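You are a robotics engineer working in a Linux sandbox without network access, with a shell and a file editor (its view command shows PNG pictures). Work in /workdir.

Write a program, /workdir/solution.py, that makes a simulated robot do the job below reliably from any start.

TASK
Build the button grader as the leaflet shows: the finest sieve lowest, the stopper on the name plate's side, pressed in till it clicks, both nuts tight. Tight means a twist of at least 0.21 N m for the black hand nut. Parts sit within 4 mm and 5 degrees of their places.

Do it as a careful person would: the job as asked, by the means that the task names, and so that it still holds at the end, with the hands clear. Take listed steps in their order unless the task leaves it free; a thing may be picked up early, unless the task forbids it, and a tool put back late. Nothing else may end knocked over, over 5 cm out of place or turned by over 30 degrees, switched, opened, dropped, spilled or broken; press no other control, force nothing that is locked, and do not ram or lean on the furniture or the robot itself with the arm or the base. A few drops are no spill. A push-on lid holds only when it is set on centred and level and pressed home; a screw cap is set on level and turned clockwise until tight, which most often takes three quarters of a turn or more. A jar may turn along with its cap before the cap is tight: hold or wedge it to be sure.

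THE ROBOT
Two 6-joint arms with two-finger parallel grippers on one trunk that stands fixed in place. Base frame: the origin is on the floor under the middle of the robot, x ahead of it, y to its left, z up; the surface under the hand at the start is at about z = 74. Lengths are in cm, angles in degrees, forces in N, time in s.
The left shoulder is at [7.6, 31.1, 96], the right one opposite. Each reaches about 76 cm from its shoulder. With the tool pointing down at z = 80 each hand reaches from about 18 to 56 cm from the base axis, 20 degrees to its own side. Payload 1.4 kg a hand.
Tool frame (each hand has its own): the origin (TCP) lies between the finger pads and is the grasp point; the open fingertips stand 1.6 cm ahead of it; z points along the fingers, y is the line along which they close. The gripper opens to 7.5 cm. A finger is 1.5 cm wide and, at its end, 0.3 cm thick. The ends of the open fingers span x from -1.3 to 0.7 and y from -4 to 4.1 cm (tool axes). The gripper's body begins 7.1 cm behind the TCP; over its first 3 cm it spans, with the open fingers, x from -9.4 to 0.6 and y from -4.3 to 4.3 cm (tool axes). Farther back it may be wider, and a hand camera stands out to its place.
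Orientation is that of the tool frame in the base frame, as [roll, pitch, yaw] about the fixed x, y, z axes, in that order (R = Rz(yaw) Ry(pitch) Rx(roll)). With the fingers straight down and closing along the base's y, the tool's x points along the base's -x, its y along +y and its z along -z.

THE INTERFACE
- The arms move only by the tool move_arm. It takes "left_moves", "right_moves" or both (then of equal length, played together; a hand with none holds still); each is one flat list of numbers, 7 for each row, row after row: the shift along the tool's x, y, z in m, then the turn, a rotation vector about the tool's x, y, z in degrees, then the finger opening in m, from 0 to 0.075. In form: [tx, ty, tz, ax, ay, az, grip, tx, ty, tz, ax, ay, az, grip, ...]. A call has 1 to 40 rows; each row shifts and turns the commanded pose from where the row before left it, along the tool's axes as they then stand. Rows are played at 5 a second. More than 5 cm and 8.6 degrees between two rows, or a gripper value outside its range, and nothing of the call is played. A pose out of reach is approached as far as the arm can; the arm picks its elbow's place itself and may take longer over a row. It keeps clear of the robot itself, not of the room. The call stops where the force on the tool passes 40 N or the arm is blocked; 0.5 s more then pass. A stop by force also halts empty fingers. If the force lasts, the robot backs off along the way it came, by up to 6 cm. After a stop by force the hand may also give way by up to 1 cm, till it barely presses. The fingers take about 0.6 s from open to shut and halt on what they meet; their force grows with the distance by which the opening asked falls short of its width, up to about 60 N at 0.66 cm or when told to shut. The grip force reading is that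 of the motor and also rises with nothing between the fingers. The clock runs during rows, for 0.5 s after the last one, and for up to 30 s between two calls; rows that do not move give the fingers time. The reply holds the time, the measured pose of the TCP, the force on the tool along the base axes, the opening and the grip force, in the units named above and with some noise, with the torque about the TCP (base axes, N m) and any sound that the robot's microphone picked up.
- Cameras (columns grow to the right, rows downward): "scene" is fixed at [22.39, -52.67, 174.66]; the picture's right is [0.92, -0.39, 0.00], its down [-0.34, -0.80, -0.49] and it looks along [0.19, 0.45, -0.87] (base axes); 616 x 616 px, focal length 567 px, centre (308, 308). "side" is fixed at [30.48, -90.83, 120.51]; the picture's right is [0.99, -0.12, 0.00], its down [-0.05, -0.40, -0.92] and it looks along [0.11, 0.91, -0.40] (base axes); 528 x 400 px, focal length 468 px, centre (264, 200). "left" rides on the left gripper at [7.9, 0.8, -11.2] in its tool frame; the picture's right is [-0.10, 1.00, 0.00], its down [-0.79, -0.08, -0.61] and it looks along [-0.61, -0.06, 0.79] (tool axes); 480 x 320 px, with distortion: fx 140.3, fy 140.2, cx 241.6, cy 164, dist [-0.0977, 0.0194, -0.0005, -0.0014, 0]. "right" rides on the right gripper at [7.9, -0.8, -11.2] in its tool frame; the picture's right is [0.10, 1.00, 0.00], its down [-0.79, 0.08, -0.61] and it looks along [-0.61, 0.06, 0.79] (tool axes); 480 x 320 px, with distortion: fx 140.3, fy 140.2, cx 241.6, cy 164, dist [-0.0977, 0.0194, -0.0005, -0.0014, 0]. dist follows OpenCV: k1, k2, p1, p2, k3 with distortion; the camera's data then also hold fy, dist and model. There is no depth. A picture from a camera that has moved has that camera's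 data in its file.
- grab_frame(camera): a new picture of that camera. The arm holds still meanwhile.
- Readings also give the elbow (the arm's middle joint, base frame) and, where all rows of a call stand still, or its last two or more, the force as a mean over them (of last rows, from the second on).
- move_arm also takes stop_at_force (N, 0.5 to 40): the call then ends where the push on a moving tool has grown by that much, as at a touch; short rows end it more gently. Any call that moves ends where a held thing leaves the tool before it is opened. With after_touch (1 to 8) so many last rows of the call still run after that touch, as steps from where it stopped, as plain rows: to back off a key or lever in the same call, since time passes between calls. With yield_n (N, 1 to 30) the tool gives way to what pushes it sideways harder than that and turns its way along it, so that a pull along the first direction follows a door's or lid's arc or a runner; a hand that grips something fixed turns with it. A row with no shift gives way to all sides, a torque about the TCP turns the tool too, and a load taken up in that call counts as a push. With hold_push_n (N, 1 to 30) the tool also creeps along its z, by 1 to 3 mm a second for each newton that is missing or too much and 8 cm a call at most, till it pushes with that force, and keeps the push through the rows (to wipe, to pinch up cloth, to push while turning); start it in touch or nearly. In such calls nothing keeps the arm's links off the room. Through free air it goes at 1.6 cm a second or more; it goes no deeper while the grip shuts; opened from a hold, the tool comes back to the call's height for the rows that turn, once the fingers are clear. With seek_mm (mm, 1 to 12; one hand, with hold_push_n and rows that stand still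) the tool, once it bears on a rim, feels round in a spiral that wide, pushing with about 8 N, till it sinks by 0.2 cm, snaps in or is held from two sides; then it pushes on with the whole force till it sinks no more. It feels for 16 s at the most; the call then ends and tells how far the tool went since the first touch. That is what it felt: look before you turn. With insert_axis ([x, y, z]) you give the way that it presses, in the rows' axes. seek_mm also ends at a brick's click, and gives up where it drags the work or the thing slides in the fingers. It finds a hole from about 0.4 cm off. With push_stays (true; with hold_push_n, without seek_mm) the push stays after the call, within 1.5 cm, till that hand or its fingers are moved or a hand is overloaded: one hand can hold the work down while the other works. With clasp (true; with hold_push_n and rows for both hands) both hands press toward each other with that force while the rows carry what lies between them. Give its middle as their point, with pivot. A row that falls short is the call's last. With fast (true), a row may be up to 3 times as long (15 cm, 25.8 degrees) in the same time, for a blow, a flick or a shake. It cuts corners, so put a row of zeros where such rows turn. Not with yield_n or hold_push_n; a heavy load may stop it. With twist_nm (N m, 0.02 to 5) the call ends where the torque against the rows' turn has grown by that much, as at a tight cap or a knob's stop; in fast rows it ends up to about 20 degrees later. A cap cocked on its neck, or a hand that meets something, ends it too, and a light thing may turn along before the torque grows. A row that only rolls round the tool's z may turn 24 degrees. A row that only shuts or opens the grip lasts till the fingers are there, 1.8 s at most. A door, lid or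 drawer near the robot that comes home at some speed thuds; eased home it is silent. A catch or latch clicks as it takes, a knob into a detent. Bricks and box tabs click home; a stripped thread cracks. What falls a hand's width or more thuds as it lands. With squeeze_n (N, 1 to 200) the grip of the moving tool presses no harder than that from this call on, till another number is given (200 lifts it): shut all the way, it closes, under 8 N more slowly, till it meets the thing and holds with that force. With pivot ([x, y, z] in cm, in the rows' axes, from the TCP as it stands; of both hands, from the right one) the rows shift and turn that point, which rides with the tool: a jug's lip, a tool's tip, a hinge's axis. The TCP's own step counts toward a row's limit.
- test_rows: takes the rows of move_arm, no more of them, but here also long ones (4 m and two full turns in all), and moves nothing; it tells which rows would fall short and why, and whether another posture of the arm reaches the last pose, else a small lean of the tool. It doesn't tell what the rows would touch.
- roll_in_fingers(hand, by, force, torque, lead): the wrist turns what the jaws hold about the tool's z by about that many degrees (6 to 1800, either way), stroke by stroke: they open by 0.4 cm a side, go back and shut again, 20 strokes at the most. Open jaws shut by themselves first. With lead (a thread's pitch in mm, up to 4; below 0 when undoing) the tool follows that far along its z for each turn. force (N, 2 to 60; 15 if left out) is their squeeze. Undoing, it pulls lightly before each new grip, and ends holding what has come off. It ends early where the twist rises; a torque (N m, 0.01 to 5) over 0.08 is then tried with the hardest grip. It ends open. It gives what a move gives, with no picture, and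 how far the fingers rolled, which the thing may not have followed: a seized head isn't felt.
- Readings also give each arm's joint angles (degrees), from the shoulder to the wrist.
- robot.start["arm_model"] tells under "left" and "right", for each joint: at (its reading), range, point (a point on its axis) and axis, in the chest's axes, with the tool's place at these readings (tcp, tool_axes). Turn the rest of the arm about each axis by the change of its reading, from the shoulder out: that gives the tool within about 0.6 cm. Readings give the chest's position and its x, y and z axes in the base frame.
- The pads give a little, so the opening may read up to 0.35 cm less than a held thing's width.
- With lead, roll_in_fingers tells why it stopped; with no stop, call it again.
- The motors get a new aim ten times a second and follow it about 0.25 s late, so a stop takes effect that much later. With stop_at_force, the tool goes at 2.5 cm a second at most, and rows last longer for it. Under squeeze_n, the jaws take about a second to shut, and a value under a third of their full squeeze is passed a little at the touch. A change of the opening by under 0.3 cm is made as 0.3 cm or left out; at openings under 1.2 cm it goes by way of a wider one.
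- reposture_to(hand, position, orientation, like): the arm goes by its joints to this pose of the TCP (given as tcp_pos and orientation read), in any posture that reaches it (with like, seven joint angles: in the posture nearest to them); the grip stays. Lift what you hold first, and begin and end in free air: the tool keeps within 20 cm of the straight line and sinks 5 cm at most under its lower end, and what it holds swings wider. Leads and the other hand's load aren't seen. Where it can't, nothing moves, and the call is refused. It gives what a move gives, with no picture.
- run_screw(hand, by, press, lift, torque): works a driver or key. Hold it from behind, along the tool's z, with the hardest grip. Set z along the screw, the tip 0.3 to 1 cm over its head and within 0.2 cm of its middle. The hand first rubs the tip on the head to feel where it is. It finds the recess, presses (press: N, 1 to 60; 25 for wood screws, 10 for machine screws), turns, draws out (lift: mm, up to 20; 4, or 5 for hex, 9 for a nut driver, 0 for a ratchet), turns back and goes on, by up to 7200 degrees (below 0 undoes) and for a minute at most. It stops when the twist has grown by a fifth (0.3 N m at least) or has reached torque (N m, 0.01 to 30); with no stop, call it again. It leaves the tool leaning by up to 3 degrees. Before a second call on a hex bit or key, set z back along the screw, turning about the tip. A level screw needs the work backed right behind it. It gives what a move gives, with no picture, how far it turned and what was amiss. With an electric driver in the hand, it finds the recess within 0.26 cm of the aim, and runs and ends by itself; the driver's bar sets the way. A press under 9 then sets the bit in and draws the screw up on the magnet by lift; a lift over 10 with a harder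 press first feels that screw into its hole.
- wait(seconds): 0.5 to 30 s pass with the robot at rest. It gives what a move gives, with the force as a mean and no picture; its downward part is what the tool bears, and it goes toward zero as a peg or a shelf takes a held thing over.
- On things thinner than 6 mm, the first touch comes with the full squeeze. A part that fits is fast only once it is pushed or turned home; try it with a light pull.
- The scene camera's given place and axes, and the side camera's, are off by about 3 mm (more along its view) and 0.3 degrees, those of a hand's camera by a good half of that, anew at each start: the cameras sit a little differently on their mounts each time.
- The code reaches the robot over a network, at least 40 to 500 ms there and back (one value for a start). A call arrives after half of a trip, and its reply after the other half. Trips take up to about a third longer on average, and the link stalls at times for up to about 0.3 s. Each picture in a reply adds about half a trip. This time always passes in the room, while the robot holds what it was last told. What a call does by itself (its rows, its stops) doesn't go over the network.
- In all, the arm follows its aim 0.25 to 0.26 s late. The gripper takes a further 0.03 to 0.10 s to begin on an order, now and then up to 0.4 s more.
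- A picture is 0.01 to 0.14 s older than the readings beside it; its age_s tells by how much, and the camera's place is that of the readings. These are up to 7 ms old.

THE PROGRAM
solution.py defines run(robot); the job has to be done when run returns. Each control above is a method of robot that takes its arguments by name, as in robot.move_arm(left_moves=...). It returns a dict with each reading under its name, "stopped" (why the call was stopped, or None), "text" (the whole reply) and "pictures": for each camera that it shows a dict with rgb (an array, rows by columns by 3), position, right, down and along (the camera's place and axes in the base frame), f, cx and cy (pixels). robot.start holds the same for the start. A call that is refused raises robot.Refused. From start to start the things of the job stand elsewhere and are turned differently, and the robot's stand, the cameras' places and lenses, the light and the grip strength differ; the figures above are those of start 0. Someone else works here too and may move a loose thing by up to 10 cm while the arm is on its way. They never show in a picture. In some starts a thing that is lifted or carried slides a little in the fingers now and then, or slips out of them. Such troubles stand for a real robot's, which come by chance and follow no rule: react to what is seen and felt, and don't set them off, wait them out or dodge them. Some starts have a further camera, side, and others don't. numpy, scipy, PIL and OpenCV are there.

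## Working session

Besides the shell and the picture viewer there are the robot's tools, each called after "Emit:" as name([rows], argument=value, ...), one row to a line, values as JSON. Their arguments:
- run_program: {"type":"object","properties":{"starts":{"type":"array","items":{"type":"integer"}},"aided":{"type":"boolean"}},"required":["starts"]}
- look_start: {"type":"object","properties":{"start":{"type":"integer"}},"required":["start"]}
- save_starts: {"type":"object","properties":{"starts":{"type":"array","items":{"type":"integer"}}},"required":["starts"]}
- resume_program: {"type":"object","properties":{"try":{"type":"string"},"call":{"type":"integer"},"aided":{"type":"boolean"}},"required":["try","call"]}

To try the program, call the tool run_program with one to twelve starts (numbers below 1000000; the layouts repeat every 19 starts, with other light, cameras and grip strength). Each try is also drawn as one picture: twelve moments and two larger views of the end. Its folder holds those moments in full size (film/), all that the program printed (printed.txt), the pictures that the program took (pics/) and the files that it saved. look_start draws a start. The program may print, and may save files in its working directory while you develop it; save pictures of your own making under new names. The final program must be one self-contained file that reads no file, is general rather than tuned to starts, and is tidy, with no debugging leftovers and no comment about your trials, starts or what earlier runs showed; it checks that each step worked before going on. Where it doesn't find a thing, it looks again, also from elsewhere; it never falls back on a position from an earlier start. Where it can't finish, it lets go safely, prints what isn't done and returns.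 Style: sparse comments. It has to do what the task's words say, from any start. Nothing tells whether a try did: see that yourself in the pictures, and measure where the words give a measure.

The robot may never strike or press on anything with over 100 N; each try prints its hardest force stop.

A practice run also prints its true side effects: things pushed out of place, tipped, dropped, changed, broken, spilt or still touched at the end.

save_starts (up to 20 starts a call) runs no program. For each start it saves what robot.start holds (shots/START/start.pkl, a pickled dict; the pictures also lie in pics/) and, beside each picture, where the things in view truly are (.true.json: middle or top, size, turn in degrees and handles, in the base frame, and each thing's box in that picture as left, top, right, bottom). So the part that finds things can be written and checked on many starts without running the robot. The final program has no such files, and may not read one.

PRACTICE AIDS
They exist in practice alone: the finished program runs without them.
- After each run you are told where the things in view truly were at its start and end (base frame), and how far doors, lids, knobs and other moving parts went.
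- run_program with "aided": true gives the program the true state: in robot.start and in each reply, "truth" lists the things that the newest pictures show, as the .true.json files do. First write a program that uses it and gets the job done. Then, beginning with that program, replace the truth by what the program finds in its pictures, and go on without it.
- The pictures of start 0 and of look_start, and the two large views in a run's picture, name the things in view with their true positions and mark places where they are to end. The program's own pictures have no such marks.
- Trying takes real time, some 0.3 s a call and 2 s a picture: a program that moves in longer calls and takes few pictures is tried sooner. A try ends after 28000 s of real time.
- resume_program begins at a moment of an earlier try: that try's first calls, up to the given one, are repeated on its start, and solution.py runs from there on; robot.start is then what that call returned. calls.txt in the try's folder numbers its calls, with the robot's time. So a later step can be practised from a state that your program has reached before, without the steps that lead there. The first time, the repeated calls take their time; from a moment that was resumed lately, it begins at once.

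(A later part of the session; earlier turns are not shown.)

View /tmp/a.png

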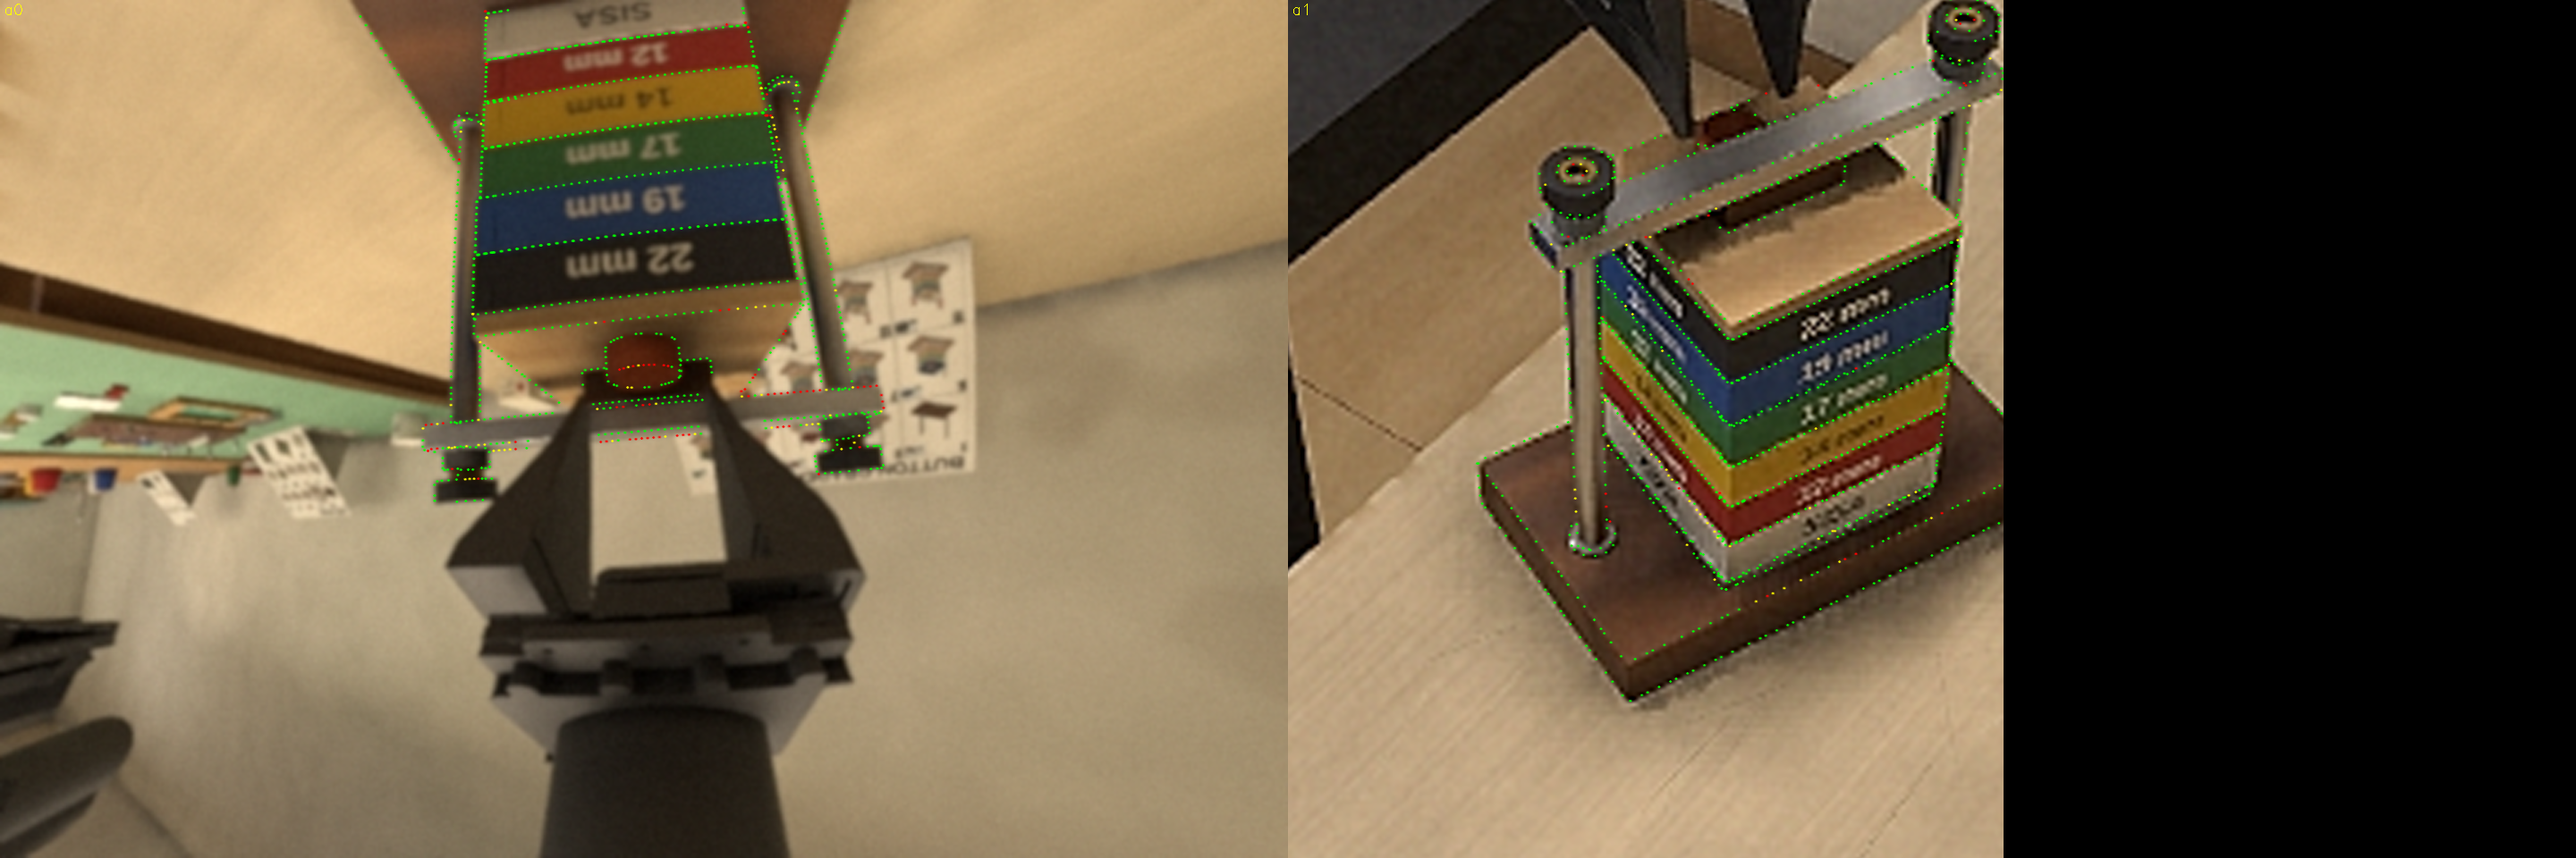

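```bash
cd /workdir && ls && wc -l src/*.py && cat mk.sh && cat my/t13.py && cat my/t14.py
```

```text
__pycache__
log.txt
mk.sh
my
pics
runs
shots
solution.py
src
start0
   106 src/a_head.py
    55 src/b_kin.py
   166 src/c_model.py
   247 src/d_vision.py
   100 src/e_find.py
   170 src/f_arm.py
   189 src/g_world.py
   202 src/h_plan.py
   114 src/i_moves.py
   355 src/j_parts.py
   175 src/k_base.py
   292 src/l_job.py
  2171 total
#!/bin/sh
cat src/*.py my/dev.py my/dev2.py "$@" > solution.py
exec(open('/workdir/my/off.py').read())
import os
num=lambda s:np.array([float(x) for x in s.split()])
def cases():
    for d in sorted(glob.glob('/workdir/runs/04[14]_*/step13.pkl')+glob.glob('/workdir/runs/04[5-9]_*/step13.pkl')):
        run=d.split('/')[-2];L=open('/workdir/runs/%s/log.txt'%run).read().split('STATE step13\n')
        n0=int(re.findall(r'#(\d+)',L[0])[-1]);l=[x for x in L[1].split('\n') if 'stack true' in x][0]
        t=[num(x) for x in re.findall(r'\[(.*?)\]',l.split('est')[0])];fr=[f for f in frames_of(run) if f[0]>n0][:2]
        if len(fr)==2 and len(t)==8: yield run,fr,t[0][2],np.array(t[1:])[[0,1,2,3,4,6]]
def measure(run,fr,how):
    m=load_state('/workdir/runs/%s/step13.pkl'%run);put_arm(m,run,*fr[0],4.8);pics={c:picture(run,n,c) for n,c in fr}
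    class R:
        def grab_frame(camera): return {'pictures':pics,'text':''}
    m.world.robot=R;arm=m.arms[fr[0][1]];m.tie(m.world.all('stopper')[0]);how(m,arm)
    return m,np.array([x.T[:2,3] for x in m.stack])[[0,1,2,3,4,6]]
def report(name,how,verbose=False):
    D=[];P=[]
    for run,fr,yaw,T in cases():
        m,E=measure(run,fr,how);R=rot((0,0,yaw))[:2,:2];D.append((E-T)@R.T);P.append((norm(T).max(),norm(E).max()))
        if verbose: print(run,'%.2f %.2f'%P[-1],D[-1][[0,3,5]].ravel())
    D=np.array(D);P=np.array(P);print(name,'mean',D.mean(0).T.ravel(),'rms lid %.3f all %.3f'%(np.sqrt((D[:,5]**2).sum(1).mean()),np.sqrt((D**2).sum(2).mean())),'under',np.sort(P[:,0]-P[:,1])[-4:])
if __name__=='__main__':
    report('0.15',lambda m,a:m.measure_stack(a,0.15))
    report('0.3',lambda m,a:m.measure_stack(a,0.3))
    report('0.3x2',lambda m,a:(m.measure_stack(a,0.3),m.measure_stack(a,0.3)),True)
exec(open('/workdir/my/t13.py').read().split("if __name__")[0])
for run,fr,yaw,T in cases():
    m,E=measure(run,fr,lambda m,a:m.measure_stack(a,0.3));R=rot((0,0,yaw))[:2,:2];b=m.built
    print(run,fr[0][1],'err',(E-T)[5]@R.T,'bar',b[8].T[:2,3]@R.T,'nuts',*[(x.T[:2,3]-s[:2,3])@R.T for x,(k,s) in zip(b[11:],SEATS[11:])],'lean',m.base.W[:2,2]*57.3,'lid z %.2f'%b[6].T[2,3],'sd',m.belief.doubt(b[6],m.base)[:2])
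    if run=='044_start32':
        cv2.imwrite('/tmp/a0.png',draw(m.belief.edges[0],3));cv2.imwrite('/tmp/a1.png',draw(m.belief.edges[1],5)[1000:1960,1100:1900])
```

```bash
cd /workdir && cat src/j_parts.py src/l_job.py
```

```text
# ---------------------------------------------------------------- picking and placing

SEATS = [(kind, pose((0, 0, 3.3 + PITCH * k))) for k, kind in enumerate(TRAYS)] \
    + [("lid", pose((0, 0, 18.3))), ("stopper", pose((0, HOLE_Y, 18.85))), ("bar", pose((0, 0, ROD_SHOULDER)))] \
    + [(kind, pose((s * ROD_X, 0, z))) for kind, z in (("buffer", 22.7), ("nut", 23.7)) for s in (1, -1)]
# Heights over its seat: where a part that is out of line is stopped, and below which it has surely entered.
ENTRY = dict(dict.fromkeys(NESTING, (0.5, 0.25)), stopper=(0.8, 0.6), bar=(3.2, 2.85), buffer=(2.0, 1.65), nut=(1.0, 0.84))
# Offsets along the hand camera's line of sight, where it judges worst.
TRIALS = (0, 0, 0.2, -0.2, 0.4, -0.4)
HOVER = 4.5
PRESS = 27
CORNERS = np.array([(1, 1), (1, -1), (-1, 1), (-1, -1)])
# How a held thing may give in the fingers, along and about the tool's axes.
SLIDE = np.array([0.1, 0.03, 0.1, 0.3, 1.5, 0.3])
Move = collections.namedtuple("Move", "cost arm pick place")


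def spread(thing, shift, lean, turn, height=None):
    return np.array([shift, shift, shift if height is None else height, lean, lean, turn * (thing.shape.radius > 3)])


def seen(support, least=0.3):
    wanted, got = support
    return got > least * wanted + 1


def gap_under(thing, G):
    """How far the highest part of a thing is over its place."""
    off = inv(G) @ thing.W
    return off[2, 3] + np.abs(off[2, :2]) @ thing.shape.high[:2] * (thing.shape.radius > 3)


def tipped(corner, offset, height, lean):
    """A tray or lid over its seat with one corner of its foot lowest, and shifted toward that corner."""
    pivot, axis = np.r_[4.8 * corner, 0], unit(np.cross(UP, np.r_[corner, 0]))
    return pose(pivot + np.r_[offset * corner, height], rot(lean * axis)) @ pose(-pivot)


def cheapest(options):
    return min((entry[0] for entry in options.values()), default=np.inf)


def best_move(picks, places):
    moves = [Move(picks[key][0] + places[key][0], key[0], picks[key][1], places[key][1]) for key in picks if key in places]
    return min(moves, key=lambda move: move.cost, default=Move(np.inf, None, None, None))


class Handler(Mover):
    def __init__(self, robot):
        super().__init__(robot)
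        self.base, self.built, self.came_from = None, [], None

    @property
    def loose(self):
        return [thing for thing in self.world.things if thing.parent is None and thing is not self.base]

    @property
    def stack(self):
        return [thing for thing in self.built if thing.kind in NESTING]

    def goal(self, kind, seat):
        """A part's seat, shifted toward the middle of the part that it nests in."""
        if not self.stack or kind not in NESTING + ("stopper",):
            return self.base.W @ seat
        T = self.stack[-1].T
        return self.base.W @ flat(*T[:2, 3], 0, 0.6 * yaw_of(T)) @ seat

    def options(self, kind, W, things, rise=HOVER, turning=False, skews=(0,), push=0):
        """The ways in which either hand can hold a thing at W."""
        found = {}
        for arm in self.arms.values():
            planner = Planner(self.world, arm, things, False, push)
            costs = planner.stroke_costs(W, rise) if turning else planner.grasp_costs(kind, W, rise, skews)
            found.update({(arm, family): entry for family, entry in costs.items()})
        return found

    def pick_options(self, thing):
        found = self.options(thing.kind, thing.W, self.others(thing))
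        if cheapest(found) > 7 and thing.shape.radius > 3:
            found = self.options(thing.kind, thing.W, self.others(thing), skews=(0, 12, -12, 24, -24))
        return found

    def seat_options(self, kind, G, things):
        if kind == "stopper":
            things = [Body(thing.W, kind="handle") if thing.kind == "lid" else thing for thing in things]
        push = PRESS * (kind == "stopper" and not self.world.latched)
        return self.options(kind, G, things, ENTRY[kind][0] + 1.0, kind == "nut", push=push)

    def others(self, thing):
        return [other for other in self.world.things if other is not thing]

    def spots(self, thing, things, count):
        """Free places on the table, most of them where both hands reach."""
        planner, random, found = Planner(self.world, self.arms["left"], things, False), np.random.default_rng(len(self.built)), []
        for attempt in range(1500):
            centre = thing.W[:2, 3] if attempt % 3 == 2 else (36, 0)
            W = flat(*random.normal(centre, np.array([7, 12]) * (1 + attempt / 500)), TABLE, random.uniform(0, 360))
            if 22 < W[0, 3] < 62 and planner.clear(thing.kind, W):
                found.append(W)
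                if len(found) == count:
                    break
        return found

    def best_detour(self, thing, picks, places, later=(), keep_free=()):
        """The best place at which to set a thing down on its way, with the move that takes it there."""
        things, best = self.others(thing), (np.inf, None, None)
        for k, W in enumerate(self.spots(thing, things + list(keep_free), 40)):
            here = self.options(thing.kind, W, things + list(later))
            first = best_move(picks, here)
            onward = best_move(here, places).cost if places else cheapest(here)
            cost = first.cost + min(onward, 40 + 0.3 * norm(W[:2, 3] - (36, 0)))
            if cost < best[0]:
                best = (cost, first, W)
            if k >= 12 and best[0] < cheapest(picks) + 12:
                break
        return best

    def sight(self, arm, thing, sigma, *cameras):
        """Measures a thing anew; returns its support."""
        self.belief.loosen(thing, sigma)
        return self.world.look(arm.name, *cameras)[1][thing]

    def forget(self, thing):
        if thing in self.built or thing is self.base and self.built:
            return
        self.world.things.remove(thing)
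        if thing is not self.base:
            G = self.goal(*SEATS[len(self.built)])
            self.world.lost[thing.kind] = G if norm((G - thing.W)[:2, 3]) < 1.5 else thing.W

    def lose(self, thing, why):
        self.forget(thing)
        raise Trouble(f"the {thing.kind} {why}")

    def pick(self, thing, move):
        """Takes a thing, whose axes are first renamed to suit the grasp at its goal."""
        arm, grasp, world = move.arm, move.place, self.world
        approach = askew(grasp.T, move.pick.skew)
        doubt = spread(thing, 0.15, 0.1, 0.6, 0.02) if on_table(thing.W) else spread(thing, 0.5, 2.5, 2.5)
        world.hang(thing, None, thing.W @ move.pick.T @ inv(grasp.T), doubt)
        self.rest(world.other(arm))
        world.views.clear()
        arm.failed.append(coordinates(thing.W @ approach))
        self.travel(arm, over(thing.W @ approach, HOVER), move.pick.opening)
        for height in (2.3, 0):
            support = self.sight(arm, thing, spread(thing, 0.05, 0, 0.2, 0), *["scene"] * (not on_table(thing.W)))
            if not seen(support) or height and on_table(thing.W) and world.has_rival(thing):
                self.lose(thing, "is not where it was")
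            self.reach(arm, over(thing.W @ approach, height), 0.12 + 0.04 * height)
        self.grip(arm, 0, 6 if thing.kind == "buffer" else 200)
        if abs(arm.width - grasp.width) > 0.4:
            self.lose(thing, "was not gripped")
        thing.T = thing.W @ approach @ inv(grasp.T)
        self.sight(arm, thing, np.maximum(spread(thing, 0.15, 0.15, 1.8, 0.015) * (1 + abs(move.pick.skew) / 10), doubt))
        arm.held, self.came_from = thing, thing.W
        world.hang(thing, arm.hand, thing.W, spread(thing, 0.06, 1.0, 0.7))
        arm.failed.pop()
        arm.unsettle(2)
        self.withdraw(arm, HOVER - 0.5)
        self.check_hold(arm)

    def check_hold(self, arm, *cameras, share=1.0):
        """Measures how the held thing lies in the fingers."""
        thing, world = arm.held, self.world
        if arm.width < 0.4:
            arm.held = None
            self.lose(thing, "has slipped out")
        if thing.shape.radius > 3:
            self.belief.loosen(thing, share * SLIDE, about=arm.hand)
        else:
            self.belief.loosen(thing, spread(thing, 0.04 * share ** 2, share, 0, 0.15 * share))
        views, support = world.look(arm.name, *cameras)
        if share == 1 and thing.shape.radius > 3 and not seen(support[thing], 0.6):
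            own, twin = Belief(), Body(thing.T, arm.hand, thing.kind)
            own.reset(twin, np.zeros(6))
            own.loosen(twin, 4 * SLIDE, about=arm.hand)
            wanted, got = own.fit(views, [twin], self.others(thing) + [twin, arm.hand], WIDE)[twin]
            if got > support[thing][1] + 0.2 * wanted:
                thing.T = twin.T
                self.belief.loosen(thing, 2 * SLIDE, about=arm.hand)
                support = self.belief.fit(views, world.things, world.scene, NARROW)
        return support[thing]

    def carry(self, arm, G, height):
        self.travel(arm, raised(G, height) @ inv(arm.held.T))
        self.check_hold(arm, "scene")
        if not seen(self.world.support[self.base], 0.25):
            self.lose(self.base, "is not where it was")

    def let_go(self, arm, parent):
        thing, arm.held = arm.held, None
        if thing:
            self.world.hang(thing, parent, thing.W, spread(thing, 0.08, 0.6, 0.8))
        self.grip(arm, min(arm.width + 1.7, 7.5))
        arm.unsettle(2)

    def withdraw(self, arm, height=3.2):
        self.slide(arm, (over if arm.place[2] < SHELF_TOP else raised)(arm.hand.W, height), 0.5)

    def set_down(self, arm, W):
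        thing = arm.held
        self.travel(arm, raised(W, 3) @ inv(thing.T))
        self.check_hold(arm, "scene")
        self.reach(arm, raised(W, 0.7) @ inv(thing.T), 0.25)
        self.slide(arm, raised(W, -0.15) @ inv(thing.T), 0.2, False)
        self.let_go(arm, None)
        self.world.hang(thing, None, flat(*thing.W[:2, 3], TABLE, yaw_of(thing.W)), spread(thing, 0.2, 0.1, 1.5, 0.02))
        self.withdraw(arm)
        if not seen(self.sight(arm, thing, np.zeros(6))):
            self.lose(thing, "did not stay where it was set down")

    def plan_fetch(self, kind, seat, detours=0):
        """The cost of bringing a part to its seat, the part, the first move and, if it goes by the table, the place."""
        parts = [thing for thing in self.loose if thing.kind == kind]
        parts = [thing for thing in parts if not on_table(thing.W)] or parts
        places = self.seat_options(kind, self.goal(kind, seat), self.others(parts[0]))
        picks = {thing: self.pick_options(thing) for thing in parts}
        thing = min(parts, key=lambda part: (best_move(picks[part], places).cost, cheapest(picks[part])))
        move = best_move(picks[thing], places)
        if move.cost > cheapest(picks[thing]) + cheapest(places) + 5 + 4 * detours:
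            cost, first, W = self.best_detour(thing, picks[thing], places)
            if cost + 3 < move.cost:
                return cost, thing, first, W
        return move.cost, thing, move, None

    def fetch(self, kind, seat, plan):
        for detours in range(1, 5):
            _, thing, move, W = plan
            if not move.arm:
                break
            self.pick(thing, move)
            if W is None:
                return move.arm
            self.set_down(move.arm, W)
            plan = self.plan_fetch(kind, seat, detours)
        raise Trouble(f"found no way to bring the {kind} to its seat")

    def wiggle(self, arm, G, radius, turn, rows=24):
        """Leads the held thing round a place in a dying spiral."""
        k = np.arange(rows + 1)
        ways = np.c_[radius * np.cos(0.8 * k), radius * np.sin(0.8 * k), 0 * k, turn * np.sin(1.15 * k)] * (1 - k[:, None] / rows)
        self.play(arm, [arm.angles(G @ flat(*way) @ inv(arm.held.T)) for way in ways], False)

    def worst_offset(self, top, seat):
        return max([thing.T[:2, 3] for thing in self.stack] + [(inv(self.base.W @ seat) @ top.W)[:2, 3]], key=norm)

    def centre(self, arm, thing, seat, within=0.26):
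        """Works the stack into line by its top part, which the hand grips."""
        for _ in range(3):
            worst = self.worst_offset(thing, seat)
            if norm(worst) < within:
                break
            top = Body(inv(arm.hand.W) @ thing.W, arm.hand, thing.kind)
            for share in (-0.06 * len(self.stack), 0.05):
                G = self.base.W @ flat(*share * np.clip(worst / 0.25, -1, 1), 0) @ seat
                way = unit((G - top.W)[:3, 3] * (1, 1, 0))
                for push in (0.5, 1.5, 3, 4.5, 6):
                    down = 0.7 + 8 * np.clip(gap_under(top, G) - 0.1, 0, 0.3)
                    self.play(arm, [arm.angles(G @ inv(top.T))] * 2, False, push * way - down * UP)
                    if (G - top.W)[:3, 3] @ way < 0.08:
                        break
            self.play(arm, [arm.linkage.q] * 2, False)
            self.measure_stack(arm, 0.15)

    def loosen_stack(self, shift):
        for thing in self.stack:
            self.belief.loosen(thing, spread(thing, shift, 0, 4 * shift, 0))

    def measure_stack(self, arm, shift):
        self.loosen_stack(shift)
        if arm.held:
            self.check_hold(arm, "scene")
        else:
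            self.world.look(arm.name, "scene")

    def nest(self, arm, seat):
        """Dips one corner of a tray or lid into the opening, draws it against both walls, and lays it level."""
        thing = arm.held

        def aim(*tip):
            return self.goal(thing.kind, seat) @ tipped(corner, *tip) @ inv(thing.T)

        self.carry(arm, self.goal(thing.kind, seat), 2.0)
        G, tried = self.goal(thing.kind, seat), np.zeros(4)
        for _ in range(6):
            stages = [np.array([G @ tipped(corner, *tip) @ inv(thing.T) for corner in CORNERS])
                      for tip in ((-0.3, 1.2, 4.5), (0.25, 0.1, 4.5))]
            costs = np.minimum(Planner(self.world, arm).pose_costs(arm.width, *stages), 30)
            k = np.argmin(costs + tried + 5 * CORNERS @ (inv(self.base.W) @ G)[:2, 3])
            corner, tried[k] = CORNERS[k], tried[k] + 3
            for _ in range(3):
                self.reach(arm, aim(-0.35, 1.1, 4.5))
                self.check_hold(arm, "scene", share=0.3)
                if arm.trim(aim(-0.35, 1.1, 4.5), EVEN)[1] < 0.25:
                    break
            self.slide(arm, aim(-0.35, 0.0, 4.5), 0.15, False)
            way = [aim(*tip) for tip in ((0.25, 0.0, 4.5), (0.25, -0.15, 2), (0.2, -0.25, 0), (0, -0.2, 0))]
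            self.play(arm, arm.route(np.repeat(coordinates(np.array(way)), 2, 0), 0.15), False)
            for wiggled in (False, True):
                self.measure_stack(arm, 0.05)
                if gap_under(thing, self.goal(thing.kind, seat)) < 0.3:
                    return self.centre(arm, thing, seat)
                if not wiggled:
                    self.wiggle(arm, raised(self.goal(thing.kind, seat), -0.15), 0.4, 2.5)
            self.slide(arm, raised(arm.hand.W, 1.4), 0.3)
< truncated lines 308-311 >
...nd and tries close by."""
        thing = arm.held
        blocked, entered = ENTRY[thing.kind]
        weights = (1, 1, 0.4, 0.05, 0.05, 0.16 if thing.kind == "bar" else 0.02)

        def aim(height):
            G = self.goal(thing.kind, seat)
            return shifted(G, trial * unit((G - arm.camera.W)[:3, 3] * (1, 1, 0)) + height * UP)

        self.carry(arm, self.goal(thing.kind, seat), blocked + 1.2)
        for k, trial in enumerate(TRIALS):
            for _ in range(4):
                self.reach(arm, aim(blocked + 0.5) @ inv(thing.T), 0.07, weights)
                self.check_hold(arm, *["scene"] * (k > 0), share=0.3)
                if arm.trim(aim(blocked + 0.5) @ inv(thing.T), weights)[1] < 0.12:
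                    break
            q = arm.trim(aim(entered - 0.35) @ inv(thing.T), weights)[0]
            self.play(arm, np.linspace(arm.linkage.q, q, 5)[1:], False)
            for wiggled in (False, True):
                self.check_hold(arm, share=0.3)
                if gap_under(thing, self.goal(thing.kind, seat)) < entered:
                    off = (self.goal(thing.kind, seat) - thing.W)[:3, 3] * (1, 1, 0)
                    thing.T = inv(arm.hand.W) @ shifted(thing.W, off * np.clip(1 - 0.1 / (norm(off) + 1e-6), 0, 1))
                    return
                if not wiggled:
                    self.wiggle(arm, aim(entered - 0.2), 0.3, 1.2)
            self.slide(arm, aim(blocked + 0.9) @ inv(thing.T), 0.3, False)
        raise Trouble(f"the {thing.kind} would not go in")

    def seated(self, thing, seat):
        G = self.goal(thing.kind, seat)
        off = inv(G) @ thing.W
        turned = thing.shape.radius > 3 and abs(yaw_of(off)) > 3
        return gap_under(thing, G) < (0.25 if thing.kind in NESTING else 0.55) and norm(off[:2, 3]) < 0.4 and not turned

    def sits(self, arm, thing, seat):
        """Checks a part that was let go, which may have dropped the last bit onto its seat."""
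        wanted, got = support = self.sight(arm, thing, spread(thing, 0.03, 0.2, 0.2), "scene")
        if not self.seated(thing, seat):
            W = thing.W
            self.world.hang(thing, self.base, self.goal(thing.kind, seat), spread(thing, 0.2, 1, 1.5))
            support = self.sight(arm, thing, np.zeros(6), "scene")
            if support[1] / (support[0] + 1) < got / (wanted + 1) - 0.02:
                self.world.hang(thing, self.base, W, spread(thing, 0.2, 1, 1.5))
        return seen(support, 0.1 if thing.kind == "buffer" else 0.3) and self.seated(thing, seat)


# ---------------------------------------------------------------- the job

THREAD = 0.125
TIGHT = 0.43
IN_LID = inv(dict(SEATS)["lid"]) @ dict(SEATS)["stopper"]


class Builder(Hauler):
    def __init__(self, robot):
        super().__init__(robot)
        self.finished, self.begun, self.setbacks = False, None, 0

    def tie(self, stopper):
        """A stopper that has clicked goes with the lid."""
        lid = self.stack[-1]
        self.world.hang(stopper, lid, lid.W @ IN_LID, spread(stopper, 0.03, 0, 0))

    def press(self, arm, T):
        """Pushes down on the stopper ever harder, till it clicks."""
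        q = arm.angles(T)
        for push in range(3, 37, 3):
            self.play(arm, [q] * 2, False, -push * UP)
            if self.world.latched:
                break
        self.play(arm, [q] * (push // 3 + 2), False)

    def press_held(self, arm, seat):
        stopper = arm.held
        self.play(arm, [arm.angles(self.goal("stopper", seat) @ inv(stopper.T))] * 3, False, -3 * UP)
        self.check_hold(arm, share=0.3)
        self.press(arm, self.goal("stopper", seat) @ inv(stopper.T))
        if self.world.latched:
            arm.held = None
            self.tie(stopper)
            self.measure_stack(arm, 0.1)
            self.centre(arm, stopper, seat)

    def press_with_tips(self, stopper, seat):
        tips = raised(np.array([grasp.T for grasp in grasps("stopper")]), 1.15)
        T = self.goal("stopper", seat) @ tips
        costs = {arm: Planner(self.world, arm, self.others(stopper), False, PRESS).pose_costs(0.5, raised(T, 0.3), raised(T, 2.5))
                 for arm in self.arms.values()}
        arm = min(costs, key=lambda arm: costs[arm].min())
        k = costs[arm].argmin()
        if np.isinf(costs[arm][k]):
            raise Trouble("no hand reaches the stopper")
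        arm.failed.append(coordinates(T[k]))
        self.rest(self.world.other(arm))
        self.travel(arm, raised(T[k], 2.5), 0.5)
        self.sight(arm, stopper, spread(stopper, 0.05, 0.5, 0))
        T = self.goal("stopper", seat) @ tips[k]
        self.reach(arm, raised(T, 0.6))
        self.press(arm, T)
        self.withdraw(arm)
        return arm

    def turn(self, arm, nut, grasp, start, end, step=7, sink=0.0, free=False, **options):
        angles = np.linspace(start, end, int(abs(end - start) / step) + 2)[1:]
        return self.play(arm, [arm.angles(raised(nut.W, -sink) @ flat(0, 0, 0, a) @ grasp) for a in angles], free, **options)

    def start_nut(self, arm, seat):
        """Turns the nut that the hand holds on its rod as far as the wrist goes."""
        nut, G = arm.held, self.goal("nut", seat)
        held = inv(nut.T)
        T = G @ flat(0, 0, gap_under(nut, G), yaw_of(inv(G) @ nut.W))
        for sweep in range(0, 120, 10):
            if slack(arm.angles(T @ flat(0, 0, 0, -sweep - 10) @ held)) < 3:
                break
        self.turn(arm, Body(T), held, 0, -sweep, 5, 0.25)

    def wind(self, arm, nut, grasp, at, end):
        """Turns on in small steps while the nut resists; returns the angle reached and whether the nut is tight."""
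        twists = [0.3, 0.3]
        while at > end - 4 and max(twists[-3:]) > 0.2:
            self.turn(arm, nut, grasp, at, at - 3, 1.5)
            at -= 3
            twists.append(arm.torque[2])
            if np.mean(twists[-2:]) > TIGHT and len(twists) > 3:
                return at, True
        return at, False

    def run_down(self, nut, seat):
        """Screws a nut down stroke by stroke and tightens it."""
        G = self.goal("nut", seat)
        self.world.hang(nut, self.base, G @ flat(0, 0, gap_under(nut, G)), spread(nut, 0.03, 0.3, 0, 0.06))
        strokes = self.options("nut", nut.W, self.others(nut), 0.3, True)
        if not strokes:
            raise Trouble("no hand can turn the nut")
        (arm, _), (_, grasp, sweep) = min(strokes.items(), key=lambda item: item[1][0])
        self.rest(self.world.other(arm))
        self.travel(arm, raised(nut.W @ grasp.T, 2), 4.4)
        for stroke in range(int(3600 / sweep)):
            if stroke % 4 == 0:
                self.belief.loosen(self.base, spread(self.base, 0.03, 0, 0.15, 0))
                if not seen(self.sight(arm, nut, spread(nut, 0, 0, 0, 0.04))):
                    self.lose(nut, "is not on its rod")
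            self.reach(arm, nut.W @ grasp.T, 0.22)
            arm.grip = 0
            stopped = self.turn(arm, nut, grasp.T, 0, -sweep, sink=0.1, twist_nm=0.25)
            at, tight = float(np.clip(wrap(yaw_of(inv(nut.W) @ arm.hand.W @ inv(grasp.T))), -sweep, 0)), False
            if stopped or arm.torque[2] > 0.25:
                at, tight = self.wind(arm, nut, grasp.T, at, -sweep)
                self.turn(arm, nut, grasp.T, at, at + 2)
            nut.T = raised(nut.T, THREAD * at / 360)
            if tight:
                self.grip(arm, 4.4)
                self.withdraw(arm, 2)
                return arm
            arm.grip = 4.4
            self.turn(arm, nut, grasp.T, at, 0, free=True)
        raise Trouble("the nut did not come tight")

    def put_in(self, kind, seat):
        plan = self.plan_fetch(kind, seat)
        if kind in TRAYS and on_table(plan[1].W) and (plan[0] > 12 or self.setbacks > 2):
            self.draw_near()
            plan = self.plan_fetch(kind, seat)
        arm = self.fetch(kind, seat, plan)
        thing = arm.held
        (self.nest if kind in NESTING else self.enter)(arm, seat)
        self.begun = thing
        if kind == "nut":
            self.start_nut(arm, seat)
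        elif kind == "stopper":
            self.press_held(arm, seat)
        elif kind in ("bar", "buffer"):
            self.play(arm, arm.route([coordinates(raised(self.goal(kind, seat), -0.1) @ inv(thing.T))], 0.3), False, -2 * UP)
            self.play(arm, [arm.linkage.q], False)
            self.check_hold(arm, share=0.5)
        self.let_go(arm, self.base)
        self.withdraw(arm)
        return arm

    def install(self, kind, seat):
        """Puts the next part in, or goes on with one that is already there, and checks it."""
        arm = self.arms["left"] if self.begun else self.put_in(kind, seat)
        thing = self.begun
        if kind == "nut":
            arm = self.run_down(thing, seat)
        elif kind == "stopper" and not self.world.latched:
            arm = self.press_with_tips(thing, seat)
        sits = self.sits(arm, thing, seat)
        if not (self.world.latched if kind == "stopper" else sits):
            if kind != "nut":
                self.begun = None
                self.world.hang(thing, None, thing.W, spread(thing, 0.1, 1, 1))
            raise Trouble(f"the {kind} does not sit in its place")
        self.begun = None
        self.built.append(thing)

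    def true_up(self):
        """Looks whether the stack has crept, and works it back into line by the stopper."""
        stopper, seat = self.world.all("stopper")[0], dict(SEATS)["stopper"]
        if not self.world.latched:
            self.press_with_tips(stopper, seat)
        self.tie(stopper)
        for lift in (0, 3, 6):
            places = self.seat_options("stopper", raised(stopper.W, lift), self.others(stopper))
            _, arm, _, grasp = best_move(places, places)
            if arm:
                break
        else:
            raise Trouble("no hand comes near the stopper")
        self.rest(self.world.other(arm))
        self.travel(arm, raised(stopper.W @ grasp.T, 1.8 + lift), grasp.opening)
        for allowed in (0.24, 0.28, 0.32, 0.37):
            self.measure_stack(arm, 0.15)
            if not self.world.latched:
                raise Trouble("the stopper has come loose")
            if norm(self.worst_offset(stopper, seat)) < allowed:
                return
            if lift:
                continue
            self.reach(arm, stopper.W @ grasp.T, 0.12)
            self.grip(arm, 0, 15)
            if abs(arm.width - grasp.width) > 0.4:
                raise Trouble("the stopper was not gripped")
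            self.measure_stack(arm, 0.1)
            self.centre(arm, stopper, seat, 0.2)
            self.let_go(arm, None)
            self.withdraw(arm, 1.8)
        raise Trouble("the stack stands out of line")

    def find(self, kind):
        """Looks for all missing things, and for one of this kind from ever more places."""
        world = self.world

        def found():
            return any(thing not in self.built for thing in world.all(kind))

        if len(world.things) < sum(KIT.values()):
            world.look("scene", *HANDS)
            world.search(KIT, 8, 1.4)
        lookouts = [(arm, mirrored(arm, place)) for place in SURVEY for arm in self.arms.values()]
        lookouts.sort(key=lambda entry: norm(entry[1][:2] + (8, 0) - world.lost.get(kind, flat(40, 0, 0))[:2, 3]))
        for k, (arm, place) in enumerate(lookouts):
            if found():
                return
            with contextlib.suppress(NoWay):
                self.rest(world.other(arm))
                self.travel(arm, tool_poses(place))
                world.look(arm.name, *["scene"] * (k % 3 == 2))
                world.search([kind], 12, max(1.3 - 0.1 * k, 1))
        if not found():
            raise Trouble(f"cannot find the {kind}")

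    def put_back(self, arm):
        thing = arm.held
        self.withdraw(arm, 4 if arm.place[2] > TABLE + 8 else 1)
        spots = self.spots(thing, self.others(thing), 60)
        T = np.reshape(spots, (-1, 4, 4)) @ inv(thing.T)
        costs = Planner(self.world, arm).pose_costs(arm.width + 1.7, T, over(T, 3))
        if np.isfinite(costs).any():
            with contextlib.suppress(NoWay):
                return self.set_down(arm, spots[costs.argmin()])
        self.set_down(arm, self.came_from)

    def recover(self):
        """Empties the hands and draws them back; what slipped out of them is looked for anew."""
        for arm in self.arms.values():
            if arm.held and arm.width < 0.4:
                self.forget(arm.held)
                arm.held = None
            if arm.held in self.built + [self.begun] and arm.held:
                self.let_go(arm, self.base)
            elif arm.held:
                self.put_back(arm)
            elif arm.grip == 0:
                self.grip(arm, min(arm.width + 2, 7.5))
        for arm in self.arms.values():
            if norm(arm.place - mirrored(arm, REST)) > 6:
                self.withdraw(arm, 3 if self.setbacks < 3 else 1)
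                self.world.look(arm.name)
                self.rest(arm)

    def step(self):
        for arm in self.arms.values():
            if arm.adrift:
                self.rest(arm)
        if len(self.built) == len(SEATS):
            self.true_up()
            self.finished = True
            return
        kind, seat = SEATS[len(self.built)]
        if not self.world.all("base"):
            self.find("base")
        self.base = self.world.all("base")[0]
        self.find(kind)
        if self.begun not in self.world.things:
            self.begun = None
        for thing in self.loose:
            if thing.kind == kind and not self.begun and self.seated(thing, raised(seat, 0.3 * (kind == "nut"))):
                self.begun = thing
                self.world.hang(thing, self.base, thing.W, spread(thing, 0.2, 1, 1.5))
        if kind == "lid" and not self.begun:
            self.draw_near()
        self.install(kind, seat)

    def build(self):
        self.survey()
        while not self.finished:
            try:
                if self.setbacks:
                    self.recover()
                self.step()
                self.setbacks = 0
            except Trouble as trouble:
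                print("Setback:", trouble)
                self.setbacks += 1
                if self.setbacks > 5:
                    raise
        for arm in self.arms.values():
            self.rest(arm)

    def give_up(self, why):
        print("Stopped:", why)
        left = [kind for kind, _ in SEATS[len(self.built):]]
        print("Not done:", "fitting " + ", ".join(left) if left else "the last check of the stack")
        for _ in range(3):
            with contextlib.suppress(Trouble, self.robot.Refused):
                return self.recover()


def run(robot):
    builder = Builder(robot)
    try:
        builder.build()
        print("The button grader is built.")
    except Exception as why:
        builder.give_up(why)
```

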